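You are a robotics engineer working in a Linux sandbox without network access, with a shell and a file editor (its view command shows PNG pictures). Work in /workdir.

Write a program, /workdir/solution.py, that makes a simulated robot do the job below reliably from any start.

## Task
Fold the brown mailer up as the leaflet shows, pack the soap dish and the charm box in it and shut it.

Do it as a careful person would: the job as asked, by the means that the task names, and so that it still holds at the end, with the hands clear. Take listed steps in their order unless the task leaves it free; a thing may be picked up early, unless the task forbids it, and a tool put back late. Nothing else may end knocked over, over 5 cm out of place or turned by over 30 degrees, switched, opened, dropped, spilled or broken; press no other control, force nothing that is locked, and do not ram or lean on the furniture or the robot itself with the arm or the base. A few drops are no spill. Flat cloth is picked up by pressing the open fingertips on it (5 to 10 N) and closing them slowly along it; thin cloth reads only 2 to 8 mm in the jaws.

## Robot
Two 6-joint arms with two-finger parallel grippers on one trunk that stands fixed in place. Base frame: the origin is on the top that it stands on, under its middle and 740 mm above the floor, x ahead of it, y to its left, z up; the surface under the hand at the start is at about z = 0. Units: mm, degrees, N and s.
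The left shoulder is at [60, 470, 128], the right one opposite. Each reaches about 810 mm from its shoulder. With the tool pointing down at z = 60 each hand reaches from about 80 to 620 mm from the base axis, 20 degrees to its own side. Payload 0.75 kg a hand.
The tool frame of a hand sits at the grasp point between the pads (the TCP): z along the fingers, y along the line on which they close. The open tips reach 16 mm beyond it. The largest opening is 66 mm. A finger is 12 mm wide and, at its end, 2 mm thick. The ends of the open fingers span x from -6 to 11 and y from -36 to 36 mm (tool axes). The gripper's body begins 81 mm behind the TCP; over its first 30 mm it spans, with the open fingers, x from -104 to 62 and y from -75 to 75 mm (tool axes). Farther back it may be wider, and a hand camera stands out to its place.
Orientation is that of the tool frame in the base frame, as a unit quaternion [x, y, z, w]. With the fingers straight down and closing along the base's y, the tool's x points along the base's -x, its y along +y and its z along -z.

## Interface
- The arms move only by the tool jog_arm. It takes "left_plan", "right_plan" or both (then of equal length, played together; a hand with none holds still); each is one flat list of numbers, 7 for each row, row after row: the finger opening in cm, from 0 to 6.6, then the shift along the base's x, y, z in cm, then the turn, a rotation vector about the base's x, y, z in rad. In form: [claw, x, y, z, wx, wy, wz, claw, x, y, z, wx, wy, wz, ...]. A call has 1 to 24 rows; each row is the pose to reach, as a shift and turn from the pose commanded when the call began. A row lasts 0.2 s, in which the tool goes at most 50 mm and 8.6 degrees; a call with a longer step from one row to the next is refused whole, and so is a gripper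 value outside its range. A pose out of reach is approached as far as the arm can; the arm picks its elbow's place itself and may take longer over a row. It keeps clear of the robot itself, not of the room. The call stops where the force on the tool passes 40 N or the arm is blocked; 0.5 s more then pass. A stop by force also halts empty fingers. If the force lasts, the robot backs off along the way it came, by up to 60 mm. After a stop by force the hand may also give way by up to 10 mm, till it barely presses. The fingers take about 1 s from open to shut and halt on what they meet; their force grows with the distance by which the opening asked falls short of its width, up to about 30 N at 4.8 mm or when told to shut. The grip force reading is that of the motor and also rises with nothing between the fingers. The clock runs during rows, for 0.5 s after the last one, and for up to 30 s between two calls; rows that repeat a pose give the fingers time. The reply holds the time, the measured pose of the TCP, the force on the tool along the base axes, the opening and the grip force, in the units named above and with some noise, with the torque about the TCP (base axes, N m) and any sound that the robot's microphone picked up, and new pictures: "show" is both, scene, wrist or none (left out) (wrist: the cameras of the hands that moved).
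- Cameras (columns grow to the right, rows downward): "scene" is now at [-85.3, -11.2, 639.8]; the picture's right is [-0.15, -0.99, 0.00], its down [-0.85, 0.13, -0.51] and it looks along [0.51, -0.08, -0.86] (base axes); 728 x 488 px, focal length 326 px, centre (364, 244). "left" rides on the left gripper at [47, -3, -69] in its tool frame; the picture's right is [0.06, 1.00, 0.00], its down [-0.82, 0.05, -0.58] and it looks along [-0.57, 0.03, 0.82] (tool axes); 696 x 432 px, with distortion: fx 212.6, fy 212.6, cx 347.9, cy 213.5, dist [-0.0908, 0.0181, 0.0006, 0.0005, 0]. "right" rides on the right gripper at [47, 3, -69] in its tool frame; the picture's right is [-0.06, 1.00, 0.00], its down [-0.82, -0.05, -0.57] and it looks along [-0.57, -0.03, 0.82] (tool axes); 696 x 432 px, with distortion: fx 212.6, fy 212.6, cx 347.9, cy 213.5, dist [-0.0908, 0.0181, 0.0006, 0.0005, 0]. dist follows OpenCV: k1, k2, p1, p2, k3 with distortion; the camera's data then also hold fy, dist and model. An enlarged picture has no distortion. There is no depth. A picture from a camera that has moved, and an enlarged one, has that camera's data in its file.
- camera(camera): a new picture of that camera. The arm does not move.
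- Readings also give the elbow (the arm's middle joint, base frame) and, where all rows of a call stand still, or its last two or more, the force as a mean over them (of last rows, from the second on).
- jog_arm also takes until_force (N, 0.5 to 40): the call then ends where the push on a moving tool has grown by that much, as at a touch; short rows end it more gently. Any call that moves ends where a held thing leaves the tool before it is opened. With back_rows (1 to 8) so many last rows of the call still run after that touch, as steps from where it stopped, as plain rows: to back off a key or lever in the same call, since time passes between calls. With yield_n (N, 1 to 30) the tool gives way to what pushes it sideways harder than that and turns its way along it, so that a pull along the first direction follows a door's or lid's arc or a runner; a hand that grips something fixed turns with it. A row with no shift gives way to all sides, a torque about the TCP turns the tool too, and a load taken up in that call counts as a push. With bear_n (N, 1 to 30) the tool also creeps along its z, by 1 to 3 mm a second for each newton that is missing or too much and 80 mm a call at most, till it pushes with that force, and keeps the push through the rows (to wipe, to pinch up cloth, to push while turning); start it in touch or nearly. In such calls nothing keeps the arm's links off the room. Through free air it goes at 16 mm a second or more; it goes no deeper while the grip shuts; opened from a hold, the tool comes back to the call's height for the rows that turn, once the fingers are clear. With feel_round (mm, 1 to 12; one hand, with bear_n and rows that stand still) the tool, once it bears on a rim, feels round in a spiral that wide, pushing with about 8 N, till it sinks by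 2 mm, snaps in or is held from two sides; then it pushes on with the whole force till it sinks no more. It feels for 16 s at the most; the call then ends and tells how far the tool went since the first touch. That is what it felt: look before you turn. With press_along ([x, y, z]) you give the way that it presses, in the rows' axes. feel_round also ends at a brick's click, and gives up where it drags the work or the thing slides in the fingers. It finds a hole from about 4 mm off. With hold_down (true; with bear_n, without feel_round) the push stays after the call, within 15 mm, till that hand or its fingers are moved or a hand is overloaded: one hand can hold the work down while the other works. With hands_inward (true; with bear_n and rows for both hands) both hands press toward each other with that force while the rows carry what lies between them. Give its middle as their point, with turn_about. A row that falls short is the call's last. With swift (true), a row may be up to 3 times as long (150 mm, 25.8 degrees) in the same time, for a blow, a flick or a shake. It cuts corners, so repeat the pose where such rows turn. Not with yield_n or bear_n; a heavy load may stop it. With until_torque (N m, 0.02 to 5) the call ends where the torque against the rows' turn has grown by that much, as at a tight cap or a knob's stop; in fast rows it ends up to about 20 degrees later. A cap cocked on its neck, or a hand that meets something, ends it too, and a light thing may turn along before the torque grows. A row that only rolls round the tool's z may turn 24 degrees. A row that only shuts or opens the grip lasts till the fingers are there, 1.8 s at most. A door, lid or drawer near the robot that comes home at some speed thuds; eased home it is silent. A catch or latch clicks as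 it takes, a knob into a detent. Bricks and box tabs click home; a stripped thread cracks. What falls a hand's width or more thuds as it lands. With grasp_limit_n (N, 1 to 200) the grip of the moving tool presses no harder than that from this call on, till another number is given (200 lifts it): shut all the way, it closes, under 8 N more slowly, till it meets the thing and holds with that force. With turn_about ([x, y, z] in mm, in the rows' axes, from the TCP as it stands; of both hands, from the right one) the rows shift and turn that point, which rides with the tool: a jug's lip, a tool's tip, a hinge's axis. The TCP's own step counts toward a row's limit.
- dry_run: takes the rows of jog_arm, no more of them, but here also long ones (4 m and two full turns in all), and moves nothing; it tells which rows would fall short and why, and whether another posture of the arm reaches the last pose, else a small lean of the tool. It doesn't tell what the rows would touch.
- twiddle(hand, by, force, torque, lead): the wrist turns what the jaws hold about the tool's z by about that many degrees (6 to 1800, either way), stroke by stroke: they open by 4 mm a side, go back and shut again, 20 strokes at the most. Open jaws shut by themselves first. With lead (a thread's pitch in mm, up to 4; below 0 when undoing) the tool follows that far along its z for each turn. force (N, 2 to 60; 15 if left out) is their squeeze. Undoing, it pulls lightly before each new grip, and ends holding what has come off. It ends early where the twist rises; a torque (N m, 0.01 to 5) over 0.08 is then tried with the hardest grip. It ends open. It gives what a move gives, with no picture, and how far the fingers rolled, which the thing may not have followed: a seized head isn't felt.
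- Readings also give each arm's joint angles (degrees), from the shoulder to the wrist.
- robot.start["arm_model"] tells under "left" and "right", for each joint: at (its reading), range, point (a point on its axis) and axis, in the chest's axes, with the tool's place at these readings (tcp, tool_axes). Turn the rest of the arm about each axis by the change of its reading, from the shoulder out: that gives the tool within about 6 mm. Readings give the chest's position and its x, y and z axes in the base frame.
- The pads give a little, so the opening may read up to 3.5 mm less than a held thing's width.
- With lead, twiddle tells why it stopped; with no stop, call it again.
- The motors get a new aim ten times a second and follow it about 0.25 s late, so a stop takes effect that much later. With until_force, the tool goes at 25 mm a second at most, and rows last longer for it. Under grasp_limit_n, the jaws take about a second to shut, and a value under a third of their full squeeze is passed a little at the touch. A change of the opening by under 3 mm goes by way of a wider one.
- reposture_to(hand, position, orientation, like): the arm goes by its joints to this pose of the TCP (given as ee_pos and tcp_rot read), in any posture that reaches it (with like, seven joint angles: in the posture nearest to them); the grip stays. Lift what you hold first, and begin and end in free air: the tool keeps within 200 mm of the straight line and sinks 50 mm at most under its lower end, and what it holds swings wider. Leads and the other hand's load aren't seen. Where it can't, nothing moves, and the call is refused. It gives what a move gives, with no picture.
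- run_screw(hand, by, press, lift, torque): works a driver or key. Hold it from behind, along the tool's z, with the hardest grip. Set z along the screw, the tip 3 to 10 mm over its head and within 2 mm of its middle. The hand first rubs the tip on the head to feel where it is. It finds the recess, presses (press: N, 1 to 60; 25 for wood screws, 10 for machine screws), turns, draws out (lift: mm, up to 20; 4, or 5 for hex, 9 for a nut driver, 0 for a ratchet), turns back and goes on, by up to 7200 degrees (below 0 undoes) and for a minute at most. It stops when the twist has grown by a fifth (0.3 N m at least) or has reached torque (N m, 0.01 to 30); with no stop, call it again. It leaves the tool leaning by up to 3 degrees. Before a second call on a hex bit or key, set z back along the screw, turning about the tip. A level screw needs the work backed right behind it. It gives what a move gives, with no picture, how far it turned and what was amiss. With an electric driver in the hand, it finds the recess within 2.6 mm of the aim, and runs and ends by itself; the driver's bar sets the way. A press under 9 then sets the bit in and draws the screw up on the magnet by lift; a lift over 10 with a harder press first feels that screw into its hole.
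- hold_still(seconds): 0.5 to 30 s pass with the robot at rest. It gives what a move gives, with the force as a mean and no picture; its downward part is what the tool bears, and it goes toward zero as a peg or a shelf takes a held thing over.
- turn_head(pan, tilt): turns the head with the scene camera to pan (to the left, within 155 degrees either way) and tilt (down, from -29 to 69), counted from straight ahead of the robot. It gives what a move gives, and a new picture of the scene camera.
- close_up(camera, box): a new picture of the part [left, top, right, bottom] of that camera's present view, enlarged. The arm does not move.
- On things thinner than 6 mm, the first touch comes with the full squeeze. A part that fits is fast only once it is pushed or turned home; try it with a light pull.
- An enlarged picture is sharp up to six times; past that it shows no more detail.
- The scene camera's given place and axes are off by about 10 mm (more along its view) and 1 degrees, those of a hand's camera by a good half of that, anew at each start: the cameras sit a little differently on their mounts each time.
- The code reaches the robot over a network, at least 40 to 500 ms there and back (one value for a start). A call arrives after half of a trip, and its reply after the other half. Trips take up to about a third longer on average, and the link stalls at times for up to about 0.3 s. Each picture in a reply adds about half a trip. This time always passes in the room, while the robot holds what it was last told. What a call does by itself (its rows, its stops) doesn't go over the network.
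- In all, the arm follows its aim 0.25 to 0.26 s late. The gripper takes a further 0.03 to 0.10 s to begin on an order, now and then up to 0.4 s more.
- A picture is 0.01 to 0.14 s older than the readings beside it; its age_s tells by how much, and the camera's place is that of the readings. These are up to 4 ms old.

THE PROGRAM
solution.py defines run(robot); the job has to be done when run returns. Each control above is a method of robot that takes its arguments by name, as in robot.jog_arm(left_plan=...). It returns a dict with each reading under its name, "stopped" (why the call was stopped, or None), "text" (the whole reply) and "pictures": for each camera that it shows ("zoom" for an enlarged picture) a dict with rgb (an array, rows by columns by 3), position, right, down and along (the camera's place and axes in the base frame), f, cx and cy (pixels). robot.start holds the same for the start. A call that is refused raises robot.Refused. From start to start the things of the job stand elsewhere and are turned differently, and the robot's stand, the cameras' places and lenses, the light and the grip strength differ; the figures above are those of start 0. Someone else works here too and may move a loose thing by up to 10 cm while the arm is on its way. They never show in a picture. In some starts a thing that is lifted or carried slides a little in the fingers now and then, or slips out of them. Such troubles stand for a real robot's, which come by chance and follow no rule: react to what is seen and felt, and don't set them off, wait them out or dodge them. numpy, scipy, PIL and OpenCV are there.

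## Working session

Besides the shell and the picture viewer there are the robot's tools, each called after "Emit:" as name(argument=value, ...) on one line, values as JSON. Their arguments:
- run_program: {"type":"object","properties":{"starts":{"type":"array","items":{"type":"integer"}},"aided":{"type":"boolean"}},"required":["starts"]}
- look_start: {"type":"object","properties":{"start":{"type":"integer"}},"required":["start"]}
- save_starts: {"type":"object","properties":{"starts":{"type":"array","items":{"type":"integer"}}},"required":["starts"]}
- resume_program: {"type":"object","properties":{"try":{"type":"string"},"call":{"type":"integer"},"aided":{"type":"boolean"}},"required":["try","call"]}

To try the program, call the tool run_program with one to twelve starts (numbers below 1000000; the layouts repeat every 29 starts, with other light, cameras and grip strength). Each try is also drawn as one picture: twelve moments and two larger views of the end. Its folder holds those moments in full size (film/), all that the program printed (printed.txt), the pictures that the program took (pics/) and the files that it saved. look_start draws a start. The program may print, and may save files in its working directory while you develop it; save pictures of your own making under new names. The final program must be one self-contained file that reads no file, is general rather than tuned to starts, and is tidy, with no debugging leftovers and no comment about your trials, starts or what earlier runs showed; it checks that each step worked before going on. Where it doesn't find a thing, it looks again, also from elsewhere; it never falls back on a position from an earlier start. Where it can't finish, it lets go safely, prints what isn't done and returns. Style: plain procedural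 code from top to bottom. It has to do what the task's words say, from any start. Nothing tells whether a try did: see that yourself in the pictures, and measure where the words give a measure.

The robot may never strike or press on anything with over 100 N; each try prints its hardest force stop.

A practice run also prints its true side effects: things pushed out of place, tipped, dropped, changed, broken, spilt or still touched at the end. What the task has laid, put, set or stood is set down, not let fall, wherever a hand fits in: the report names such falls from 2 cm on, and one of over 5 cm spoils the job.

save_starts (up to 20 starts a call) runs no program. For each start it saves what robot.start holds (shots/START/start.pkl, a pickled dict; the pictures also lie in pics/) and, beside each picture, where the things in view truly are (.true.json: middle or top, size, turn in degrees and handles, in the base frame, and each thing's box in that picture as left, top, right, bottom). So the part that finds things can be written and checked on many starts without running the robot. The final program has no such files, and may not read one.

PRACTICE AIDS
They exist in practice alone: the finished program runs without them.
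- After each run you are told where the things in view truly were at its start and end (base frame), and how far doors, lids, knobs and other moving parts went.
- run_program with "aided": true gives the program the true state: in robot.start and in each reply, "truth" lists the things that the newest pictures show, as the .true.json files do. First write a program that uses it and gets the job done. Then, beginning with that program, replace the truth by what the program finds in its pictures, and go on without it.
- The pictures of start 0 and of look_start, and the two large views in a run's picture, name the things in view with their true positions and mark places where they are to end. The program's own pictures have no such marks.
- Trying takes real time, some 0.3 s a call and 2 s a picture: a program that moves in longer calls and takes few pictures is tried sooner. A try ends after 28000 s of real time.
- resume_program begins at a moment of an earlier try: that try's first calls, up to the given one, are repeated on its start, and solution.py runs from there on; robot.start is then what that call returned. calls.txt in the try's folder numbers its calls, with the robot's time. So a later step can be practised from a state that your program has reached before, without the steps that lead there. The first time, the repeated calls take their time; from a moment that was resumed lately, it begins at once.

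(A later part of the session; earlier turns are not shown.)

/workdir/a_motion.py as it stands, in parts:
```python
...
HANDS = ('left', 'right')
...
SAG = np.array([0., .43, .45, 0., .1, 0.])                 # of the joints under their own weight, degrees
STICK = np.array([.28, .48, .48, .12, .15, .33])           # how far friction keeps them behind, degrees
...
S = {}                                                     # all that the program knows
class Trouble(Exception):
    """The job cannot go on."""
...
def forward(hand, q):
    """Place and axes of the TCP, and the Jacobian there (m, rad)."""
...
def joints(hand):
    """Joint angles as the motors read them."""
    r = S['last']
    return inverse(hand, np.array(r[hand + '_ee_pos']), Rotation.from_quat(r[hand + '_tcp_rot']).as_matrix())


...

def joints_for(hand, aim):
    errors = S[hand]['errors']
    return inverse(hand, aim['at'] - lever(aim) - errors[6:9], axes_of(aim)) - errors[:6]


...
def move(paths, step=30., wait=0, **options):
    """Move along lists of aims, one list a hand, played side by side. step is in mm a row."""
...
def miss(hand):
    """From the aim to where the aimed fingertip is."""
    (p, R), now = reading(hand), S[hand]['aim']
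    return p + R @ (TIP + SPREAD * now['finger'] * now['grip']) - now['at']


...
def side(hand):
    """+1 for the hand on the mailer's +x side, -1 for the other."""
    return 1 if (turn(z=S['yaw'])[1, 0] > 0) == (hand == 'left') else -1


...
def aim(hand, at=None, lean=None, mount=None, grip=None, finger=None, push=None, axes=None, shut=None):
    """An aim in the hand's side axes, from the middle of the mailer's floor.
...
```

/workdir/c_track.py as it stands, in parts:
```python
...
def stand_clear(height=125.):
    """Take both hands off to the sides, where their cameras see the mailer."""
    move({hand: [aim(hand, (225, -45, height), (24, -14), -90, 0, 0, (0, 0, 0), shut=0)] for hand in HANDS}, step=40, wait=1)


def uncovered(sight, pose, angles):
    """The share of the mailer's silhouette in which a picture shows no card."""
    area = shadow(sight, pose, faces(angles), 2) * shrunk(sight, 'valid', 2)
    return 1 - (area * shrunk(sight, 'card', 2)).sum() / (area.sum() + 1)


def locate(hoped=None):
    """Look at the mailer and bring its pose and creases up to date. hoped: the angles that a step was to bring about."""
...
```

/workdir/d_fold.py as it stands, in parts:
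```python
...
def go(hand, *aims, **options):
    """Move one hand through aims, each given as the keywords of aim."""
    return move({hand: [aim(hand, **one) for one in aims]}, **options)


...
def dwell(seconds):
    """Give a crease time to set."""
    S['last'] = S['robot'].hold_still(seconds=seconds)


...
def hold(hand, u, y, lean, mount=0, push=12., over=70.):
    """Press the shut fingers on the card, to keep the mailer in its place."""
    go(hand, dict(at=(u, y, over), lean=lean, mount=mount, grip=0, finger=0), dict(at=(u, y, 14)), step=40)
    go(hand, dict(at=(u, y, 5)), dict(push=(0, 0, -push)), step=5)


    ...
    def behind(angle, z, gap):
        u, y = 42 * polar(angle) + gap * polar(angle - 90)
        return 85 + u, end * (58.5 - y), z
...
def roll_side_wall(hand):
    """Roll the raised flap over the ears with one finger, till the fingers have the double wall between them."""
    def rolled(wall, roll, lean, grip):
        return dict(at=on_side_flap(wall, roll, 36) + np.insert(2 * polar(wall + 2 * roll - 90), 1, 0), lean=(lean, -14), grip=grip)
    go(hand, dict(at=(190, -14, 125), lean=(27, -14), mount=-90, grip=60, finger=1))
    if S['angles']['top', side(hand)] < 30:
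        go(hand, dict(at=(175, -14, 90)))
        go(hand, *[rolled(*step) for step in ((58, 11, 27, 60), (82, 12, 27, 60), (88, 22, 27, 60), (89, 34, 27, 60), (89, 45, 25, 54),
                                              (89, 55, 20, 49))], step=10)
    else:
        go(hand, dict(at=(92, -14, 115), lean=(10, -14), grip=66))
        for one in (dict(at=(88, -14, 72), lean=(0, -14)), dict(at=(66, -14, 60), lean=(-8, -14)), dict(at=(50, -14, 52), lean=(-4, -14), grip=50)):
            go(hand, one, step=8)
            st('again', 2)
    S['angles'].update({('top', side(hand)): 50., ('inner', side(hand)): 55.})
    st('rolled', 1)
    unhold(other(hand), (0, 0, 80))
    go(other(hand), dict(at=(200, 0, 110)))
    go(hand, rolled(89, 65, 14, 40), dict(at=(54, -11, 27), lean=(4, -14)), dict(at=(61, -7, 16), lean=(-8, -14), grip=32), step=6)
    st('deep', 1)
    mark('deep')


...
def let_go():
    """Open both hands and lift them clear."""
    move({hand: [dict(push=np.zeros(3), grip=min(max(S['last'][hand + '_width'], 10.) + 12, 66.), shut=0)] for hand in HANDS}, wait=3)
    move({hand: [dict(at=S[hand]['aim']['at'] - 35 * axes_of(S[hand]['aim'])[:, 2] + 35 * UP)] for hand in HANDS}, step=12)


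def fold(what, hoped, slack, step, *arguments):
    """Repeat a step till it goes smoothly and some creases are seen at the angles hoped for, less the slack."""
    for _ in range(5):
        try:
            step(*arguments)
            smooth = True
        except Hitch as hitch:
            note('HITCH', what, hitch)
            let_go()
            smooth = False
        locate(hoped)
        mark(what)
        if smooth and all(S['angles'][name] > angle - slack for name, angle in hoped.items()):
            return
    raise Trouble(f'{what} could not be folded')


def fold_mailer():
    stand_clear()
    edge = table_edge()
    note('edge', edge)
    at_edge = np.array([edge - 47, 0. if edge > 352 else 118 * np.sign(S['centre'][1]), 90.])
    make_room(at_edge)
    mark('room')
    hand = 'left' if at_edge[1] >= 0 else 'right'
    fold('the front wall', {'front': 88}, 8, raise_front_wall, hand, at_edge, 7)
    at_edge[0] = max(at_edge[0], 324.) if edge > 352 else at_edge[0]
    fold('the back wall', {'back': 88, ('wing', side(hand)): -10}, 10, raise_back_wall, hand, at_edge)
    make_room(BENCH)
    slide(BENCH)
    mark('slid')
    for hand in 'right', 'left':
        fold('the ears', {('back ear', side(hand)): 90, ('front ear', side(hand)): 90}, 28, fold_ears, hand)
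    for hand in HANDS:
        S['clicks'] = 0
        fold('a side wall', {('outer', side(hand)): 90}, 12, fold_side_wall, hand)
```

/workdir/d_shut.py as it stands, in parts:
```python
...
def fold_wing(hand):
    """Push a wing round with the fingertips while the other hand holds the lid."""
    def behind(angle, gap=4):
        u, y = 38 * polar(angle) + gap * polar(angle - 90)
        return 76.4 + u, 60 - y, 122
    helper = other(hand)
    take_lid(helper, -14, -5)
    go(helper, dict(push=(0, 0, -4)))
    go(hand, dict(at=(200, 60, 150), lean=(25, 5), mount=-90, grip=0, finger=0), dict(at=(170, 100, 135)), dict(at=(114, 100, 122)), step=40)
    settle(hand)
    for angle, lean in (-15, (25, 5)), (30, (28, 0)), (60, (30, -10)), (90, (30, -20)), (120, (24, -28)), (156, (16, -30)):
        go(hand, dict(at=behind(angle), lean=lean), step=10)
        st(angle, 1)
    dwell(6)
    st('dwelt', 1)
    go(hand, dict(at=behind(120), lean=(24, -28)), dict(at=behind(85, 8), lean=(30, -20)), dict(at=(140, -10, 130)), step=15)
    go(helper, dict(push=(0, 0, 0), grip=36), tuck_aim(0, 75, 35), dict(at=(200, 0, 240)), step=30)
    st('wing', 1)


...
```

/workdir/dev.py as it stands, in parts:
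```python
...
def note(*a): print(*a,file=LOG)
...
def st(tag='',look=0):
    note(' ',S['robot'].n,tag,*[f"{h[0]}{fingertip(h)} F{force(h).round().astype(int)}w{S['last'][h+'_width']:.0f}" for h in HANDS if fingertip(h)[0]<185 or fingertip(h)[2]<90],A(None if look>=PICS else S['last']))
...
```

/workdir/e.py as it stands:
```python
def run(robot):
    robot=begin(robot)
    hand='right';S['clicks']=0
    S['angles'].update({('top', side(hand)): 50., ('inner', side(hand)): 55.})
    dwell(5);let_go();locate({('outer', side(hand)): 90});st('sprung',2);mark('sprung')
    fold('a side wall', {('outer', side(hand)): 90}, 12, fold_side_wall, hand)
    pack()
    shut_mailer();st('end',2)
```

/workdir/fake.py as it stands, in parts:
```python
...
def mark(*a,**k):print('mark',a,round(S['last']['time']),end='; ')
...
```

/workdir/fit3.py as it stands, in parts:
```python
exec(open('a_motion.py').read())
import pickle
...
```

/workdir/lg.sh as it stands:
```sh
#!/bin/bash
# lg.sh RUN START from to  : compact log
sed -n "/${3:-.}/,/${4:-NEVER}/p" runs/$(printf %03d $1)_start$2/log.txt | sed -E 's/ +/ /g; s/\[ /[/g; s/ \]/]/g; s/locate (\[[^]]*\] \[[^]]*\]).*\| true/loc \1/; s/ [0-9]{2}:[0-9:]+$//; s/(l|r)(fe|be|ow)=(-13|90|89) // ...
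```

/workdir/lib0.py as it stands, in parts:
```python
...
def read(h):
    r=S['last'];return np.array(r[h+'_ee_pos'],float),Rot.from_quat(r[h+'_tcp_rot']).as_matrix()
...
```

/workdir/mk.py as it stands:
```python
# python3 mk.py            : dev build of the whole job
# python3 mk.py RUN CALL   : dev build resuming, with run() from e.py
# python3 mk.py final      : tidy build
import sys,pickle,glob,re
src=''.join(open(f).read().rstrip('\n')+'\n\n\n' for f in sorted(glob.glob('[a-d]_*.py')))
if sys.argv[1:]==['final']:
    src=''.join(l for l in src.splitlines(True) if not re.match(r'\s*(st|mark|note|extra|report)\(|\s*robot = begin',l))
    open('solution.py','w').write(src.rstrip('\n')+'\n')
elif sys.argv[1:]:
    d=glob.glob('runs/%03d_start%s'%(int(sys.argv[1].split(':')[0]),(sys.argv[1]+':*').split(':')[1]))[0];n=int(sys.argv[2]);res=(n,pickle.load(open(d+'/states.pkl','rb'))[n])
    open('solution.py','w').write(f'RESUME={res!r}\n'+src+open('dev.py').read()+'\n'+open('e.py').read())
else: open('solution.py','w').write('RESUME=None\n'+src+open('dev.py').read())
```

Emit:
resume_program(try="080_start3", call=287, aided=true)

```text
start 3: the program crashed; ended at 850 s after 123 calls; force stops 0; side effects: none; picture: runs/082_start3/film.png
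truly, at the start (base frame, mm): brown mailer middle [214.0, -6.0, 2.0], turned 54.0 degrees; soap dish middle [199.0, 308.0, 9.0], turned 30.0 degrees; brown mailer inside top [211.0, -3.0, 3.0], turned 54.0 degrees; charm box middle [139.0, -269.0, 9.0], turned -176.0 degrees; brown mailer right inner wall middle [321.0, 143.0, 2.0], turned to 0.0 degrees (shut 90.0, open 0.0); brown mailer right wall top middle [302.0, 117.0, 2.0], turned to 0.0 degrees (shut 90.0, open 0.0); brown mailer right outer wall middle [283.0, 90.0, 2.0], turned to -0.0 degrees (shut 90.0, open 0.0); brown mailer right front ear middle [347.0, 35.0, 2.0], turned to -0.0 degrees (shut 90.0, open 0.0); brown mailer front wall middle [284.0, -55.0, 2.0], turned to 0.0 degrees (shut 90.0, open 0.0); brown mailer left front ear middle [220.0, -144.0, 2.0], turned to -0.0 degrees (shut 90.0, open 0.0); brown mailer right back ear middle [209.0, 133.0, 2.0], turned to 0.0 degrees (shut 90.0, open 0.0); brown mailer left outer wall middle [146.0, -102.0, 2.0], turned to -0.0 degrees (shut 90.0, open 0.0); brown mailer left wall top middle [127.0, -128.0, 2.0], turned to 0.0 degrees (shut 90.0, open 0.0); brown mailer right lid wing middle [132.0, 174.0, 2.0], turned to 0.0 degrees (shut 90.0, open 0.0); brown mailer back wall middle [144.0, 44.0, 2.0], turned to -0.0 degrees (shut 90.0, open 0.0); brown mailer left inner wall middle [108.0, -155.0, 2.0], turned to 0.0 degrees (shut 90.0, open 0.0)
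truly, at the end (base frame, mm): brown mailer middle [233.0, 102.0, 2.0], turned 96.0 degrees; soap dish middle [199.0, 308.0, 9.0], turned 30.0 degrees; brown mailer inside top [229.0, 101.0, 3.0], turned 96.0 degrees; charm box middle [250.0, -346.0, 9.0], turned 164.0 degrees; brown mailer right wall top middle [224.0, 187.0, 61.0], turned to 86.3 degrees (shut 90.0, open 0.0); brown mailer right lid wing middle [168.0, 194.0, 116.0], turned to -2.3 degrees (shut 90.0, open 0.0); brown mailer right front ear middle [255.0, 190.0, 29.0], turned to 89.5 degrees (shut 90.0, open 0.0); brown mailer right outer wall middle [224.0, 190.0, 31.0], turned to 89.5 degrees (shut 90.0, open 0.0); brown mailer right inner wall middle [225.0, 183.0, 32.0], turned to 93.0 degrees (shut 90.0, open 0.0); brown mailer left wall top middle [248.0, -30.0, 43.0], turned to 57.1 degrees (shut 90.0, open 0.0); brown mailer left inner wall middle [246.0, -12.0, 69.0], turned to 31.1 degrees (shut 90.0, open 0.0); brown mailer right back ear middle [193.0, 183.0, 29.0], turned to 89.5 degrees (shut 90.0, open 0.0); brown mailer left lid wing middle [190.0, -2.0, 116.0], turned to -1.4 degrees (shut 90.0, open 0.0); brown mailer left outer wall middle [245.0, -8.0, 21.0], turned to 40.4 degrees (shut 90.0, open 0.0); brown mailer left front ear middle [273.0, 20.0, 29.0], turned to 87.8 degrees (shut 90.0, open 0.0); brown mailer left back ear middle [212.0, 13.0, 29.0], turned to 86.4 degrees (shut 90.0, open 0.0)
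truly, parts that move: brown mailer right inner wall turns from 90 (shut) to 0 (open) degrees: 0 at the start, 0 to 97.4 on the way, 93 at the end; brown mailer right wall top turns from 90 (shut) to 0 (open) degrees: 0 at the start, 0 to 86.3 on the way, 86.3 at the end; brown mailer right outer wall turns from 90 (shut) to 0 (open) degrees: -0 at the start, -0 to 89.6 on the way, 89.5 at the end; brown mailer right front ear turns from 90 (shut) to 0 (open) degrees: -0 at the start, -0 to 89.5 on the way, 89.5 at the end; brown mailer front wall turns from 90 (shut) to 0 (open) degrees: 0 at the start, 0 to 91.3 on the way, 91.3 at the end; brown mailer left front ear turns from 90 (shut) to 0 (open) degrees: -0 at the start, -0 to 94.9 on the way, 87.8 at the end; brown mailer right back ear turns from 90 (shut) to 0 (open) degrees: 0 at the start, 0 to 89.5 on the way, 89.5 at the end; brown mailer left outer wall turns from 90 (shut) to 0 (open) degrees: -0 at the start, -0 to 89.1 on the way, 40.4 at the end
Traceback (most recent call last):
  File "solution.py", line 1501, in run
    fold('a side wall', {('outer', side(hand)): 90}, 12, fold_side_wall, hand)
    ~~~~^^^^^^^^^^^^^^^^^^^^^^^^^^^^^^^^^^^^^^^^^^^^^^^^^^^^^^^^^^^^^^^^^^^^^^
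  File "solution.py", line 1132, in fold
    raise Trouble(f'{what} could not be folded')
<run_path>.Trouble: a side wall could not be folded
```

```bash
cd /workdir && W=175 ./lg.sh 82 3 | sed -E 's/(bw|fw|riw|rwt|Z|rlwg|llwg|[lr][fb]e|row)=-?[0-9]+ //g; s/l\[2[0-9][^]]*\] F\[[^]]*\]w0 r/r/' | head -34; ls runs/082_start3/pics/*scene.png | head -9 | tr '\n' ' '
```

```text
 loc [260.4 -29. 96.6] [12.5 -27.4 -0.4] [11 2 2] front=90 back=85 outer-1=54 | liw=31 low=51 lwt=57 [(259, -27, 2, 97.0, 0)]
 294 sprung liw=31 low=51 lwt=57 [(259, -27, 2, 97.0, 0)]
MARK 295 sprung t 623.1
MARK 297 side up t 632.9
 299 front r[70.1 -62.3 47.2] F[-1 -5 -1]w0 liw=31 low=51 lwt=57 [(258, -26, 2, 97.0, 0)]
 301 back r[54.4 48.5 201.6] F[2 2 -2]w0 low=50 l=6 [(258, -25, 2, 97.0, 0)]
 305 again r[87.5 -13.5 73.5] F[2 2 0]w64 liw=35 low=49 lwt=68 [(257, -25, 2, 97.0, 0)]
 307 again r[67.1 -14.7 64.] F[4 3 3]w64 liw=38 low=63 lwt=76 [(257, -25, 2, 97.0, 0)]
 309 again r[52.7 -18.4 62.] F[7 4 11]w49 liw=54 low=66 lwt=63 [(257, -25, 2, 97.0, 0)]
 310 rolled r[52.7 -18.4 62.] F[7 4 11]w49 liw=54 low=66 lwt=63 [(257, -25, 2, 97.0, 0)]
 | stopped in row 3 (left hand): the arm was blocked (hand on something outside); the commanded pose is now the measured one
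HITCH a side wall a hand was stopped
 loc [253.4 2.2 96.6] [-7. 31.2 -0.] [10 2 1] front=93 back=89 outer-1=53 | liw=31 low=51 lwt=57 [(252, 3, 2, 97.0, 0)]
MARK 318 a side wall t 668.5
MARK 320 side up t 677.5
 322 front l[19.7 -18.1 2.4] F[-4 -3 20]w0 r[77.2 -63.1 43.1] F[-2 -5 0]w0 liw=31 low=51 lwt=57 [(251, 4, 2, 97.0, 0)]
 324 back r[63.9 44.9 198.5] F[2 3 0]w0 l=7 tf=3 [(251, 5, 2, 97.0, 0)]
 328 again r[96.8 -20. 72.6] F[2 2 0]w64 liw=33 low=49 lwt=65 [(251, 5, 2, 97.0, 0)]
 330 again r[75.9 -22.8 63.5] F[7 3 6]w65 liw=38 low=60 lwt=77 [(251, 5, 2, 97.0, 0)]
 332 again r[62.2 -26.4 62.8] F[8 4 12]w49 liw=53 low=63 lwt=64 [(251, 5, 2, 97.0, 0)]
 333 rolled r[62.2 -26.4 62.8] F[8 4 12]w49 liw=53 low=63 lwt=64 [(251, 5, 2, 97.0, 0)]
 | stopped in row 3 (left hand): the arm was blocked (hand on something outside); the commanded pose is now the measured one
HITCH a side wall a hand was stopped
 loc [248.2 27.5 96.] [-5.1 25.3 -0.6] [9 2 1] front=93 back=88 outer-1=56 | liw=31 low=51 lwt=57 [(246, 30, 2, 96.0, 0)]
MARK 341 a side wall t 714.2
MARK 343 side up t 722.9
 345 front r[76.3 -63.7 42.1] F[-1 -4 -1]w0 liw=31 low=51 lwt=57 [(246, 30, 2, 96.0, 0)]
 347 back r[62.4 43.2 199.1] F[2 4 -1]w0 l=7 tf=4 [(246, 30, 2, 96.0, 0)]
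 351 again r[97.2 -22.1 71.2] F[2 2 1]w65 liw=33 low=49 lwt=66 [(246, 31, 2, 96.0, 0)]
 353 again r[77. -24. 63.5] F[6 3 5]w64 liw=37 low=61 lwt=77 [(246, 31, 2, 96.0, 0)]
 355 again r[62.8 -27.8 62.6] F[8 3 11]w49 liw=51 low=64 lwt=65 [(246, 31, 2, 96.0, 0)]
 356 rolled r[62.8 -27.8 62.6] F[8 3 11]w49 liw=51 low=64 lwt=65 [(246, 31, 2, 96.0, 0)]
 | stopped in row 3 (left hand): the arm was blocked; the commanded pose is now the measured one
HITCH a side wall a hand was stopped
runs/082_start3/pics/341_scene.png runs/082_start3/pics/344_scene.png runs/082_start3/pics/355_scene.png runs/082_start3/pics/357_scene.png runs/082_start3/pics/359_scene.png runs/082_start3/pics/365_scene.png runs/082_start3/pics/378_scene.png runs/082_start3/pics/380_scene.png runs/082_start3/pics/382_scene.png 
```

```bash
cd /workdir && python3 - <<'EOF'
s=open('d_fold.py').read()
old=s[s.index("    if S['angles']['top', side(hand)] < 30:"):s.index("    st('rolled', 1)")]
new='''    if S['angles']['top', side(hand)] < 30:
        go(hand, dict(at=(175, -14, 90)))
        go(hand, *[rolled(wall, roll, 27, 60) for wall, roll in ((58, 11), (82, 12), (88, 22), (89, 34))], step=10)
    else:
        go(hand, dict(at=(115, -14, 105), lean=(32, -14), grip=54))
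        go(hand, *[dict(at=(u, -14, z)) for u, z in ((104, 80), (76, 74), (46, 72))], step=10)
    go(hand, rolled(89, 45, 25, 54), rolled(89, 55, 20, 49), step=10)
    S['angles'].update({('top', side(hand)): 57., ('inner', side(hand)): 35.})
'''
s=s.replace(old,new)
open('d_fold.py','w').write(s)
s=open('c_track.py').read()
s=s.replace("""step=40, wait=1)


def uncovered""","""step=40, wait=1)
    for hand in HANDS:
        note('      miss', hand, miss(hand), S[hand]['sag'])
        if np.linalg.norm(miss(hand)) > 6:
            anchor(hand)


def uncovered""")
open('c_track.py','w').write(s)
s=open('a_motion.py').read()
s=s.replace('''def joints_for(''','''def anchor(hand):
    """In free air, find out anew from the readings which pose the robot has been told to hold."""
    S[hand].update(sag=SAG, sent=forward(hand, joints(hand) - SAG + STICK * S[hand]['way'])[:2])


def joints_for(''')
open('a_motion.py','w').write(s)
EOF
sed -i 's/50., (.inner., side(hand)): 55./57., ("inner", side(hand)): 35./' e.py; python3 mk.py 80:3 287
```

```text
(no output)
```

Emit:
resume_program(try="080_start3", call=287, aided=true)

```text
start 3: the program ran to its end; ended at 993 s after 190 calls; force stops 0; side effects: none; picture: runs/083_start3/film.png
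truly, at the start (base frame, mm): brown mailer middle [214.0, -6.0, 2.0], turned 54.0 degrees; soap dish middle [199.0, 308.0, 9.0], turned 30.0 degrees; brown mailer inside top [211.0, -3.0, 3.0], turned 54.0 degrees; charm box middle [139.0, -269.0, 9.0], turned -176.0 degrees; brown mailer right inner wall middle [321.0, 143.0, 2.0], turned to 0.0 degrees (shut 90.0, open 0.0); brown mailer right wall top middle [302.0, 117.0, 2.0], turned to 0.0 degrees (shut 90.0, open 0.0); brown mailer right outer wall middle [283.0, 90.0, 2.0], turned to -0.0 degrees (shut 90.0, open 0.0); brown mailer right front ear middle [347.0, 35.0, 2.0], turned to -0.0 degrees (shut 90.0, open 0.0); brown mailer front wall middle [284.0, -55.0, 2.0], turned to 0.0 degrees (shut 90.0, open 0.0); brown mailer left front ear middle [220.0, -144.0, 2.0], turned to -0.0 degrees (shut 90.0, open 0.0); brown mailer right back ear middle [209.0, 133.0, 2.0], turned to 0.0 degrees (shut 90.0, open 0.0); brown mailer left outer wall middle [146.0, -102.0, 2.0], turned to -0.0 degrees (shut 90.0, open 0.0); brown mailer left wall top middle [127.0, -128.0, 2.0], turned to 0.0 degrees (shut 90.0, open 0.0); brown mailer right lid wing middle [132.0, 174.0, 2.0], turned to 0.0 degrees (shut 90.0, open 0.0); brown mailer back wall middle [144.0, 44.0, 2.0], turned to -0.0 degrees (shut 90.0, open 0.0); brown mailer left inner wall middle [108.0, -155.0, 2.0], turned to 0.0 degrees (shut 90.0, open 0.0)
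truly, at the end (base frame, mm): brown mailer middle [245.0, -32.0, 2.0], turned 95.0 degrees; brown mailer left wall top middle [253.0, -116.0, 61.0], turned to 84.0 degrees (shut 90.0, open 0.0); brown mailer right wall top middle [238.0, 53.0, 60.0], turned to 93.5 degrees (shut 90.0, open 0.0); brown mailer left outer wall middle [253.0, -120.0, 31.0], turned to 89.6 degrees (shut 90.0, open 0.0); brown mailer left inner wall middle [252.0, -113.0, 32.0], turned to 95.2 degrees (shut 90.0, open 0.0); brown mailer right outer wall middle [238.0, 57.0, 31.0], turned to 89.5 degrees (shut 90.0, open 0.0); brown mailer left lid wing middle [252.0, -109.0, 37.0], turned to 89.0 degrees (shut 90.0, open 0.0); brown mailer right inner wall middle [239.0, 50.0, 31.0], turned to 85.8 degrees (shut 90.0, open 0.0); brown mailer right lid wing middle [239.0, 46.0, 37.0], turned to 89.0 degrees (shut 90.0, open 0.0); brown mailer lid middle [245.0, -32.0, 58.0], turned to 91.1 degrees (shut 90.0, open 0.0); brown mailer front wall middle [302.0, -27.0, 31.0], turned to 89.1 degrees (shut 90.0, open 0.0); brown mailer back wall middle [190.0, -36.0, 31.0], turned to 91.3 degrees (shut 90.0, open 0.0)
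truly, parts that move: brown mailer right inner wall turns from 90 (shut) to 0 (open) degrees: 0 at the start, 0 to 97.4 on the way, 85.8 at the end; brown mailer right wall top turns from 90 (shut) to 0 (open) degrees: 0 at the start, 0 to 94.6 on the way, 93.5 at the end; brown mailer right outer wall turns from 90 (shut) to 0 (open) degrees: -0 at the start, -0 to 90.5 on the way, 89.5 at the end; brown mailer right front ear turns from 90 (shut) to 0 (open) degrees: -0 at the start, -0 to 90.1 on the way, 89.5 at the end; brown mailer front wall turns from 90 (shut) to 0 (open) degrees: 0 at the start, 0 to 91.3 on the way, 89.1 at the end; brown mailer left front ear turns from 90 (shut) to 0 (open) degrees: -0 at the start, -0 to 90 on the way, 89.5 at the end; brown mailer right back ear turns from 90 (shut) to 0 (open) degrees: 0 at the start, 0 to 89.5 on the way, 89.5 at the end; brown mailer left outer wall turns from 90 (shut) to 0 (open) degrees: -0 at the start, -0 to 90.4 on the way, 89.6 at the end
```

```bash
cd /workdir && W=175 ./lg.sh 83 3 | sed -E 's/(bw|riw|rwt|Z|[lr][fb]e|row|low)=-?[0-9]+ //g; s/l\[[^]]*\] F\[[^]]*\]w0 r/r/' | grep -v -E '^ [0-9]+ (-15|30|60|90|120|front|back|grip) |seen|down|width' | cut -c1-135
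```

```text
 miss left [1.2 1.5 -0.9] [0.6 0.5 0.2 -0.8 0.7 1.1]
 miss right [-0.7 2.9 -1.6] [0.1 1.6 0.1 -0.8 0.6 0.3]
 loc [260.4 -28.9 96.6] [12.4 -27.3 -0.4] [10 2 2] front=90 back=86 outer-1=54 | liw=31 lwt=57 rlwg=-2 [(259, -27, 2, 97.0, 0)]
 294 sprung fw=87 liw=31 lwt=57 rlwg=-2 [(259, -27, 2, 97.0, 0)]
MARK 295 sprung t 623.1
MARK 297 side up t 633.0
 306 rolled r[48.4 -15.2 57.8] F[2 2 1]w49 fw=91 liw=37 lwt=76 [(257, -25, 2, 97.0, 0)]
 309 deep r[59.2 -7.8 18.4] F[2 1 2]w31 fw=91 liw=59 lwt=97 rlwg=-2 [(257, -28, 2, 95.0, 0)]
MARK 309 deep t 663.6
 | heard: click, click | stopped in row 2 (right hand): the held thing left the tool; the commanded pose is now the measured one
 314 squeezed r[90.8 -5.8 22.2] F[1 2 1]w10 fw=91 liw=99 lwt=82 rlwg=-2 [(252, -30, 2, 96.0, 1)]
 315 ('seated', 2) r[90.7 -4.9 9.6] F[-1 -1 4]w12 fw=91 liw=96 lwt=84 rlwg=-2 [(255, -28, 2, 96.0, 0)]
 miss left [0. 0.3 -3.5] [0.6 0.5 0.2 -0.8 0.7 1.1]
 miss right [-3.5 0.1 3.1] [0.1 1.6 0.1 -0.8 0.6 0.3]
 loc [256.2 -28.3 95.7] [-4.2 0.6 -0.9] [10 2 2] front=93 back=89 outer-1=91 | fw=91 liw=95 lwt=84 rlwg=-2 [(255, -28, 2, 96.0, 0)]
MARK 320 a side wall t 678.6
 336 set l[-37. 8.6 11.4] F[0 -1 3]w55 fw=91 liw=95 lwt=84 [(255, -28, 2, 96.0, 0)]
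 inside {'soap dish': array([-38.6, 8.5, 2.1])}
 miss left [1.1 -0.9 -0.9] [0.5 1.3 0.3 -0.3 0.5 0.4]
 miss right [0.5 -0.6 0.6] [0.1 1.6 0.1 -0.8 0.6 0.3]
 loc [257. -29.2 95.3] [0.8 -0.9 -0.4] [10 16 10] front=94 back=89 | liw=95 lwt=84 rlwg=-2 [(255, -29, 2, 96.0, 0)]
MARK 344 packed t 723.4
 | stopped in row 5 (right hand): the held thing left the tool; the commanded pose is now the measured one
 inside {'soap dish': array([-35.8, 8.1, 3.2]), 'charm box': array([-242.9, -3.5, -8.])}
 miss left [-0.5 1. -2.1] [0.5 1.3 0.3 -0.3 0.5 0.4]
 miss right [-2.3 0.8 -2.4] [0. 1.7 0.2 -1.2 0.1 0.5]
 loc [257.1 -29.2 95.2] [0. -0.1 -0.1] [10 16 10] front=93 back=89 | liw=95 lwt=84 rlwg=-2 [(255, -29, 2, 96.0, 0)]
MARK 361 packed t 751.5
 377 set r[-34.1 4.7 14.6] F[0 1 0]w48 fw=91 liw=95 lwt=84 rlwg=-2 [(255, -29, 2, 96.0, 0)]
 inside {'soap dish': array([-37.7, 9.6, 3.2]), 'charm box': array([34.9, 5.6, -2.6])}
 miss left [2.2 -0.3 -0.5] [0.5 1.3 0.3 -0.3 0.5 0.4]
 miss right [2.2 -1.9 1.4] [-0. 2.4 0.1 -0.6 0.7 0.3]
 loc [256.9 -29.1 95.2] [-0.1 0.1 -0.] [10 21 25] front=94 back=88 | liw=95 lwt=84 rlwg=-2 [(255, -29, 2, 96.0, 0)]
MARK 385 packed t 791.7
 402 156 r[-4.3 62. 158.6] F[-1 0 1]w2 fw=91 lwt=84 rlwg=142 [(250, -31, 2, 95.0, 0)]
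 403 dwelt r[-4.4 62.8 158.7] F[0 0 1]w2 fw=91 lwt=84 rlwg=142 [(249, -31, 2, 95.0, 0)]
 405 wing l[144.9 -9.3 125.5] F[-2 -1 -1]w0 fw=91 lwt=84 rlwg=84 [(249, -31, 2, 95.0, 0)]
 miss left [0.2 5.1 -3.5] [0.5 0.9 1.1 -2.2 -0.3 1.5]
 miss right [4.2 -0. 3.7] [0.2 0.8 1.9 -1.6 -1.4 1.1]
 loc [250.5 -31.2 94.8] [-6.5 -2.1 -0.4] [10 19 18] front=93 back=88 wing1=85 | liw=95 lwt=84 rlwg=84 [(249, -31, 2, 95.0, 0)]
MARK 409 a wing of the lid t 842.4
 425 156 l[-5.5 60.1 158.3] F[0 0 1]w2 r[47.7 34.4 115.5] F[2 1 0]w0 fw=91 liw=95 llwg=148 lwt=84 rlwg=84 [(246, -29, 2, 95.0, 0)]
 426 dwelt l[-5.4 60.4 158.3] F[0 0 1]w2 r[46.9 34.2 115.7] F[3 -1 0]w0 fw=91 liw=95 llwg=148 lwt=84 rlwg=84 [(245, -29, 2, 95.0, 0)]
 428 wing r[141.4 -14. 126.5] F[0 0 0]w0 fw=91 liw=95 llwg=87 lwt=84 rlwg=84 [(245, -29, 2, 95.0, 0)]
 miss left [-0.1 -0.6 -0.1] [0.4 0.9 0.2 -0.7 0.5 0.7]
 miss right [2.3 -2.9 -6.2] [0. 0.4 1.3 -0.3 0.1 0.6]
 loc [247.1 -29.5 94.9] [-3.4 1.8 0.1] [10 16 16] front=94 back=88 wing-1=80 | fw=91 liw=95 llwg=87 lwt=84 rlwg=84 [(245, -29, 2, 95.0,
MARK 432 a wing of the lid t 892.3
 436 holding l[82.8 -39.6 63.5] F[5 2 19]w0 fw=91 llwg=87 lwt=84 rlwg=84 [(246, -30, 2, 95.0, 0)]
 446 84 r[9.7 45.9 172.4] F[0 -2 3]w2 fw=91 liw=95 llwg=87 lwt=84 l=-3 rlwg=84 tf=90 [(245, -30, 2, 95.0, 0)]
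 448 tuck r[35.4 -3.9 210.5] F[2 3 -1]w30 fw=91 llwg=87 lwt=84 rlwg=84 tf=52 [(245, -30, 2, 95.0, 0)]
MARK 448 creased t 934.2
 452 (1, 56) r[11.1 25.4 194.9] F[0 0 1]w46 fw=91 llwg=87 lwt=84 l=4 rlwg=84 tf=61 [(245, -30, 2, 95.0, 0)]
 453 (4, 75) r[11.1 13. 182.2] F[1 0 3]w46 fw=91 liw=95 llwg=87 lwt=84 l=8 rlwg=84 tf=74 [(245, -30, 2, 95.0, 0)]
 454 (8, 95) r[11.1 5.3 168.1] F[1 0 4]w46 fw=91 liw=95 llwg=87 lwt=84 l=12 rlwg=84 tf=90 [(245, -30, 2, 95.0, 0)]
 455 (10, 108) r[11.1 5.3 161.3] F[-1 0 4]w46 fw=91 liw=95 llwg=87 lwt=84 l=12 rlwg=84 tf=98 [(245, -30, 2, 95.0, 0)]
 456 (11, 116) r[11.4 5.3 156.3] F[0 0 4]w46 fw=91 liw=95 llwg=87 lwt=84 l=13 rlwg=84 tf=105 [(245, -30, 2, 95.0, 0)]
MARK 456 bent t 946.9
 457 pinched r[11.4 30.5 155.1] F[0 0 5]w37 fw=91 liw=95 llwg=87 lwt=84 l=12 rlwg=84 tf=111 [(245, -30, 2, 95.0, 0)]
 458 16 r[11.2 1.6 147.7] F[3 1 0]w34 fw=91 liw=95 llwg=87 lwt=84 l=12 rlwg=84 tf=117 [(245, -30, 2, 95.0, 0)]
 459 25 r[11.3 -13.1 140.7] F[3 1 4]w35 fw=91 liw=95 llwg=87 lwt=84 l=22 rlwg=84 tf=112 [(245, -30, 2, 95.0, 0)]
 460 37 r[9. -23.6 127.3] F[3 3 7]w35 fw=91 liw=95 llwg=87 lwt=84 l=31 rlwg=84 tf=115 [(245, -30, 2, 95.0, 0)]
 | stopped in row 3 (right hand): the held thing left the tool; the commanded pose is now the measured one
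 461 50 r[4.2 -14.3 112.1] F[1 1 0]w34 fw=91 liw=95 llwg=88 lwt=84 l=44 rlwg=88 tf=126 [(245, -30, 2, 95.0, 0)]
 463 68 r[6.7 -42.1 70.9] F[1 1 2]w34 fw=91 liw=95 llwg=88 lwt=84 l=66 rlwg=88 tf=123 [(245, -31, 2, 95.0, 0)]
MARK 463 entered t 958.6
 464 68 r[8.4 -11.5 92.5] F[-2 0 3]w51 fw=90 liw=95 llwg=88 lwt=84 l=67 rlwg=88 tf=104 [(244, -32, 2, 94.0, 0)]
 465 72 r[8.1 -13.2 86.8] F[-2 -1 2]w62 fw=90 liw=95 llwg=88 lwt=84 l=72 rlwg=88 tf=103 [(245, -32, 2, 94.0, 0)]
 466 80 r[7.7 -16.6 76.9] F[-2 0 2]w62 fw=90 liw=95 llwg=89 lwt=84 l=79 rlwg=89 tf=99 [(245, -32, 2, 95.0, 0)]
 467 88 r[7.9 -17.8 69.8] F[0 -1 4]w62 fw=89 liw=95 llwg=89 lwt=84 l=85 rlwg=89 tf=94 [(245, -32, 2, 95.0, 0)]
 468 pressed r[9.1 -17.8 61.8] F[-1 -2 13]w62 fw=89 liw=95 llwg=89 lwt=84 l=91 rlwg=89 tf=88 [(245, -32, 2, 95.0, 0)]
 470 off r[9.7 -20. 146.7] F[0 1 -1]w62 fw=89 llwg=89 lwt=84 l=91 rlwg=89 tf=88 [(245, -32, 2, 95.0, 0)]
 miss left [-0.5 0.6 0.8] [0. 0. 1. 0.1 -0.3 -0.1]
 miss right [-2.5 -1. 0.] [-0.2 1.3 -0.4 0.5 0.5 -0.7]
 loc [247.2 -31.8 94.4] [0.1 -2.4 -0.4] [13 9 9] front=92 back=91 lid=92 tuck=90 | fw=89 liw=95 llwg=89 lwt=84 l=91 rlwg=89 [(245, -32,
 476 end fw=89 liw=95 llwg=89 lwt=84 l=91 rlwg=89 [(245, -32, 2, 95.0, 0)]
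```

```bash
cd /workdir && grep -A12 'MARK 344' runs/083_start3/log.txt | cut -c1-170 | grep -v miss; sed -n '/^35[0-9]\b/p' runs/083_start3/calls.txt | cut -c1-140 | head; head -3 runs/083_start3/calls.txt | cut -c1-200; grep -h -E 'width|down \[' runs/080_start{3,15,19}/log.txt | tr '\n' ' '
```

```text
MARK 344 packed t 723.4 05:04:03
   seen charm box [ 248.9 -347.   163.4] [ 249.  -348.   163.2]
   down [1.7 0.  1.5]
   width 47.8
   | stopped in row 5 (right hand): the held thing left the tool; the commanded pose is now the measured one
   inside {'soap dish': array([-35.8,   8.1,   3.2]), 'charm box': array([-242.9,   -3.5,   -8. ])}
   loc [257.1 -29.2  95.2] [ 0.  -0.1 -0.1] [10 16 10] front=93 back=89 | lbe=90 lfe=90 liw=95 low=90 lwt=84 rbe=90 rfe=90 riw=97 rlwg=-2 row=90 rwt=82 [(255, -29, 2, 96.
MARK 361 packed t 751.5 05:04:35
   seen charm box [ 282.5 -273.2  177.1] [ 283.4 -273.9  177.6]
   down [1.4 0.7 1.7]
   width 47.7
350 736.9 s jog_arm
351 738.8 s jog_arm
352 739.9 s jog_arm
353 742.2 s jog_arm
354 743.4 s jog_arm
355 746.3 s jog_arm
356 748.8 s jog_arm
357 749.1 s camera
358 751.5 s jog_arm
359 751.9 s camera
1 3.9 s jog_arm
2 5.3 s turn_head
3 5.8 s camera
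   down [-2.3  0.9  1.1]    width 55.2    down [ 1.3 -0.4  1.8]    width 47.9    down [-0.   0.6 -0. ]    width 55.0    down [-1.3  2.   1.1]    width 47.7    down [-0.1  0.7 -0.5]    width 55.4    down [0.5 0.9 1.3]    width 48.1 
```

```bash
cd /workdir && python3 - <<'EOF'
s=open('d_shut.py').read()
old=s[s.index("    for angle, lean in (-15"):s.index("    go(helper, dict(push=(0, 0, 0), grip=36)")]
new='''    go(hand, *[dict(at=behind(angle), lean=lean) for angle, lean in ((-15, (25, 5)), (30, (28, 0)), (60, (30, -10)), (90, (30, -20)),
                                                                     (120, (24, -28)))], step=10)
    move({hand: [aim(hand, behind(154), (16, -30), push=(-1, 2.2, 0))], helper: [aim(helper, push=(0, -2, -4))]}, step=8)
    dwell(7)
    st('dwelt', 1)
    move({hand: [aim(hand, behind(120), (24, -28), push=(0, 0, 0))], helper: [aim(helper, push=(0, 0, -4))]}, step=15)
    go(hand, dict(at=behind(85, 8), lean=(30, -20)), dict(at=(140, -10, 130)), step=15)
'''
s=s.replace(old,new)
open('d_shut.py','w').write(s)

s=open('d_fold.py').read()
old=s[s.index('def fold(what'):s.index('def fold_mailer')]
new='''def attempt(step, *arguments):
    """Try a step. If it goes wrong, let go and give False."""
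    try:
        step(*arguments)
    except Hitch as hitch:
        note('HITCH', step.__name__, hitch)
        let_go()
        return False
    return True


def fold(what, hoped, slack, step, *arguments):
    """Repeat a step till it goes smoothly and some creases are seen at the angles hoped for, less the slack."""
    for _ in range(5):
        smooth = attempt(step, *arguments)
        locate(hoped)
        mark(what)
        if smooth and all(S['angles'][name] > angle - slack for name, angle in hoped.items()):
            return
    raise Trouble(f'{what} could not be folded')


'''
s=s.replace(old,new)
open('d_fold.py','w').write(s)
s=open('c_track.py').read()
s=s.replace("        note('      miss', hand, miss(hand), S[hand]['sag'])\n","").replace("            anchor(hand)\n","            note('   anchor', hand, miss(hand))\n            anchor(hand)\n")
open('c_track.py','w').write(s)
EOF
python3 mk.py && python3 fake.py 16 | tail -2
```

```text
mark ('room',) 10; mark ('front gripped',) 45; mark ('the front wall',) 75; mark ('gripped',) 116; mark ('the back wall',) 160; mark ('slid',) 169; mark ('the ears',) 220; mark ('the ears',) 271; mark ('side up',) 313; mark ('deep',) 343; mark ('a side wall',) 354; mark ('side up',) 395; mark ('deep',) 426; mark ('a side wall',) 436; mark ('packed',) 467; mark ('packed',) 496; mark ('a wing of the lid',) 532; mark ('a wing of the lid',) 568; mark ('creased',) 595; mark ('bent',) 605; mark ('entered',) 614; The mailer is folded, packed and shut.
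time 641.3999999999991
```

Emit:
run_program(starts=[2,4,5,7,8,11,12,13,18,20,21,22], aided=true)

```text
start 2: the program ran to its end; ended at 909 s after 425 calls; force stops 1, the hardest at 40 N; side effects: none; picture: runs/084_start2/film.png
truly, at the start (base frame, mm): brown mailer middle [176.0, -4.0, 2.0], turned 75.0 degrees; soap dish middle [63.0, 269.0, 9.0], turned -146.0 degrees; brown mailer inside top [173.0, -3.0, 3.0], turned 75.0 degrees; charm box middle [185.0, -298.0, 9.0], turned 166.0 degrees; brown mailer right front ear middle [287.0, 80.0, 2.0], turned to -0.0 degrees (shut 90.0, open 0.0); brown mailer right inner wall middle [224.0, 173.0, 2.0], turned to 0.0 degrees (shut 90.0, open 0.0); brown mailer left front ear middle [230.0, -132.0, 2.0], turned to -0.0 degrees (shut 90.0, open 0.0); brown mailer right wall top middle [216.0, 141.0, 2.0], turned to 0.0 degrees (shut 90.0, open 0.0); brown mailer right outer wall middle [207.0, 110.0, 2.0], turned to -0.0 degrees (shut 90.0, open 0.0); brown mailer front wall middle [259.0, -27.0, 2.0], turned to 0.0 degrees (shut 90.0, open 0.0); brown mailer left outer wall middle [146.0, -118.0, 2.0], turned to -0.0 degrees (shut 90.0, open 0.0); brown mailer left wall top middle [137.0, -150.0, 2.0], turned to 0.0 degrees (shut 90.0, open 0.0); brown mailer left inner wall middle [129.0, -181.0, 2.0], turned to 0.0 degrees (shut 90.0, open 0.0); brown mailer right back ear middle [123.0, 124.0, 2.0], turned to 0.0 degrees (shut 90.0, open 0.0); brown mailer back wall middle [93.0, 18.0, 2.0], turned to -0.0 degrees (shut 90.0, open 0.0); brown mailer left back ear middle [66.0, -88.0, 2.0], turned to 0.0 degrees (shut 90.0, open 0.0)
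truly, at the end (base frame, mm): brown mailer middle [203.0, -24.0, 2.0], turned 91.0 degrees; brown mailer left wall top middle [204.0, -109.0, 61.0], turned to 83.0 degrees (shut 90.0, open 0.0); brown mailer right wall top middle [202.0, 62.0, 61.0], turned to 87.7 degrees (shut 90.0, open 0.0); brown mailer left outer wall middle [204.0, -112.0, 31.0], turned to 89.6 degrees (shut 90.0, open 0.0); brown mailer right outer wall middle [202.0, 65.0, 31.0], turned to 89.5 degrees (shut 90.0, open 0.0); brown mailer left inner wall middle [204.0, -105.0, 32.0], turned to 96.3 degrees (shut 90.0, open 0.0); brown mailer right inner wall middle [202.0, 58.0, 32.0], turned to 91.6 degrees (shut 90.0, open 0.0); brown mailer left lid wing middle [203.0, -97.0, 37.0], turned to 99.1 degrees (shut 90.0, open 0.0); brown mailer right lid wing middle [202.0, 51.0, 37.0], turned to 95.7 degrees (shut 90.0, open 0.0); brown mailer lid middle [203.0, -24.0, 58.0], turned to 91.1 degrees (shut 90.0, open 0.0); brown mailer front wall middle [260.0, -23.0, 31.0], turned to 89.1 degrees (shut 90.0, open 0.0); brown mailer back wall middle [147.0, -24.0, 31.0], turned to 91.3 degrees (shut 90.0, open 0.0)
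truly, parts that move: brown mailer right front ear turns from 90 (shut) to 0 (open) degrees: -0 at the start, -31.5 to 152.3 on the way, 89.5 at the end; brown mailer right inner wall turns from 90 (shut) to 0 (open) degrees: 0 at the start, 0 to 99.8 on the way, 91.6 at the end; brown mailer left front ear turns from 90 (shut) to 0 (open) degrees: -0 at the start, -31.5 to 149 on the way, 89.5 at the end; brown mailer right wall top turns from 90 (shut) to 0 (open) degrees: 0 at the start, -0.2 to 98.3 on the way, 87.7 at the end; brown mailer right outer wall turns from 90 (shut) to 0 (open) degrees: -0 at the start, -0 to 90.4 on the way, 89.5 at the end; brown mailer front wall turns from 90 (shut) to 0 (open) degrees: 0 at the start, 0 to 149.5 on the way, 89.1 at the end; brown mailer left outer wall turns from 90 (shut) to 0 (open) degrees: -0 at the start, -0.1 to 90.4 on the way, 89.6 at the end; brown mailer left wall top turns from 90 (shut) to 0 (open) degrees: 0 at the start, 0 to 98 on the way, 83 at the end
The mailer is folded, packed and shut.

start 4: the program ran to its end; ended at 875 s after 484 calls; force stops 1, the hardest at 40 N; side effects: none; picture: runs/084_start4/film.png
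truly, at the start (base frame, mm): brown mailer middle [204.0, -6.0, 2.0], turned 113.0 degrees; soap dish middle [174.0, 316.0, 9.0], turned -58.0 degrees; brown mailer inside top [200.0, -7.0, 3.0], turned 113.0 degrees; charm box middle [228.0, -292.0, 9.0], turned -89.0 degrees; brown mailer left front ear middle [325.0, -74.0, 2.0], turned to -0.0 degrees (shut 90.0, open 0.0); brown mailer left wall top middle [262.0, -145.0, 2.0], turned to 0.0 degrees (shut 90.0, open 0.0); brown mailer left outer wall middle [250.0, -114.0, 2.0], turned to -0.0 degrees (shut 90.0, open 0.0); brown mailer left inner wall middle [275.0, -174.0, 2.0], turned to 0.0 degrees (shut 90.0, open 0.0); brown mailer front wall middle [283.0, 28.0, 2.0], turned to 0.0 degrees (shut 90.0, open 0.0); brown mailer left back ear middle [168.0, -140.0, 2.0], turned to 0.0 degrees (shut 90.0, open 0.0); brown mailer right front ear middle [239.0, 128.0, 2.0], turned to -0.0 degrees (shut 90.0, open 0.0); brown mailer back wall middle [125.0, -39.0, 2.0], turned to -0.0 degrees (shut 90.0, open 0.0); brown mailer right outer wall middle [158.0, 103.0, 2.0], turned to -0.0 degrees (shut 90.0, open 0.0); brown mailer right wall top middle [145.0, 133.0, 2.0], turned to 0.0 degrees (shut 90.0, open 0.0); brown mailer right inner wall middle [133.0, 163.0, 2.0], turned to 0.0 degrees (shut 90.0, open 0.0); brown mailer left lid wing middle [84.0, -163.0, 2.0], turned to 0.0 degrees (shut 90.0, open 0.0)
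truly, at the end (base frame, mm): brown mailer left wall top middle [287.0, -49.0, 61.0], turned to 80.4 degrees (shut 90.0, open 0.0); brown mailer right wall top middle [264.0, 120.0, 61.0], turned to 80.5 degrees (shut 90.0, open 0.0); brown mailer left outer wall middle [288.0, -52.0, 31.0], turned to 89.6 degrees (shut 90.0, open 0.0); brown mailer left lid wing middle [288.0, -36.0, 46.0], turned to 102.2 degrees (shut 90.0, open 0.0); brown mailer right outer wall middle [264.0, 123.0, 31.0], turned to 89.6 degrees (shut 90.0, open 0.0); brown mailer left inner wall middle [287.0, -45.0, 33.0], turned to 98.8 degrees (shut 90.0, open 0.0); brown mailer right lid wing middle [269.0, 108.0, 46.0], turned to 102.0 degrees (shut 90.0, open 0.0); brown mailer right inner wall middle [265.0, 116.0, 33.0], turned to 98.7 degrees (shut 90.0, open 0.0); brown mailer lid middle [275.0, 36.0, 67.0], turned to 81.8 degrees (shut 90.0, open 0.0); brown mailer tuck flap middle [329.0, 43.0, 48.0], turned to 96.9 degrees (shut 90.0, open 0.0); brown mailer front wall middle [332.0, 43.0, 31.0], turned to 89.8 degrees (shut 90.0, open 0.0); brown mailer back wall middle [220.0, 28.0, 31.0], turned to 91.3 degrees (shut 90.0, open 0.0)
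truly, parts that move: brown mailer left front ear turns from 90 (shut) to 0 (open) degrees: -0 at the start, -26.2 to 150 on the way, 89.5 at the end; brown mailer left wall top turns from 90 (shut) to 0 (open) degrees: 0 at the start, 0 to 90.4 on the way, 80.4 at the end; brown mailer left outer wall turns from 90 (shut) to 0 (open) degrees: -0 at the start, -0 to 90.4 on the way, 89.6 at the end; brown mailer left inner wall turns from 90 (shut) to 0 (open) degrees: 0 at the start, 0 to 110.7 on the way, 98.8 at the end; brown mailer front wall turns from 90 (shut) to 0 (open) degrees: 0 at the start, 0 to 147.6 on the way, 89.8 at the end; brown mailer left back ear turns from 90 (shut) to 0 (open) degrees: 0 at the start, -23 to 153.5 on the way, 89.5 at the end; brown mailer right front ear turns from 90 (shut) to 0 (open) degrees: -0 at the start, -26.2 to 150.5 on the way, 89.5 at the end; brown mailer back wall turns from 90 (shut) to 0 (open) degrees: -0 at the start, -0.1 to 146.1 on the way, 91.3 at the end
The mailer is folded, packed and shut.

start 5: the program ran to its end; ended at 929 s after 454 calls; force stops 0; side effects: none; picture: runs/084_start5/film.png
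truly, at the start (base frame, mm): brown mailer middle [179.0, -11.0, 2.0], turned 112.0 degrees; soap dish middle [266.0, 284.0, 9.0], turned -108.0 degrees; brown mailer inside top [176.0, -12.0, 3.0], turned 112.0 degrees; charm box middle [251.0, -348.0, 9.0], turned 73.0 degrees; brown mailer left outer wall middle [224.0, -120.0, 2.0], turned to -0.0 degrees (shut 90.0, open 0.0); brown mailer left wall top middle [236.0, -151.0, 2.0], turned to 0.0 degrees (shut 90.0, open 0.0); brown mailer left front ear middle [299.0, -81.0, 2.0], turned to 0.0 degrees (shut 90.0, open 0.0); brown mailer left inner wall middle [249.0, -181.0, 2.0], turned to 0.0 degrees (shut 90.0, open 0.0); brown mailer front wall middle [259.0, 21.0, 2.0], turned to -0.0 degrees (shut 90.0, open 0.0); brown mailer left back ear middle [143.0, -145.0, 2.0], turned to 0.0 degrees (shut 90.0, open 0.0); brown mailer right front ear middle [216.0, 123.0, 2.0], turned to -0.0 degrees (shut 90.0, open 0.0); brown mailer back wall middle [100.0, -43.0, 2.0], turned to -0.0 degrees (shut 90.0, open 0.0); brown mailer left lid wing middle [58.0, -167.0, 2.0], turned to 0.0 degrees (shut 90.0, open 0.0); brown mailer right outer wall middle [135.0, 98.0, 2.0], turned to -0.0 degrees (shut 90.0, open 0.0); brown mailer right wall top middle [123.0, 129.0, 2.0], turned to 0.0 degrees (shut 90.0, open 0.0); brown mailer lid middle [22.0, -75.0, 2.0], turned to 0.0 degrees (shut 90.0, open 0.0)
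truly, at the end (base frame, mm): brown mailer middle [210.0, -2.0, 2.0], turned 89.0 degrees; brown mailer left wall top middle [209.0, -87.0, 61.0], turned to 81.0 degrees (shut 90.0, open 0.0); brown mailer right wall top middle [211.0, 83.0, 61.0], turned to 83.2 degrees (shut 90.0, open 0.0); brown mailer left front ear middle [243.0, -88.0, 32.0], turned to 89.5 degrees (shut 90.0, open 0.0); brown mailer right front ear middle [245.0, 83.0, 32.0], turned to 89.5 degrees (shut 90.0, open 0.0); brown mailer left outer wall middle [209.0, -91.0, 31.0], turned to 89.6 degrees (shut 90.0, open 0.0); brown mailer left inner wall middle [209.0, -84.0, 33.0], turned to 98.2 degrees (shut 90.0, open 0.0); brown mailer right outer wall middle [211.0, 86.0, 31.0], turned to 89.6 degrees (shut 90.0, open 0.0); brown mailer left lid wing middle [209.0, -77.0, 37.0], turned to 95.2 degrees (shut 90.0, open 0.0); brown mailer right inner wall middle [211.0, 79.0, 32.0], turned to 96.1 degrees (shut 90.0, open 0.0); brown mailer right lid wing middle [211.0, 72.0, 37.0], turned to 98.1 degrees (shut 90.0, open 0.0); brown mailer lid middle [210.0, -2.0, 58.0], turned to 91.1 degrees (shut 90.0, open 0.0); brown mailer front wall middle [269.0, -3.0, 31.0], turned to 84.4 degrees (shut 90.0, open 0.0); brown mailer tuck flap middle [264.0, -3.0, 30.0], turned to 88.4 degrees (shut 90.0, open 0.0); brown mailer back wall middle [154.0, -1.0, 31.0], turned to 91.3 degrees (shut 90.0, open 0.0)
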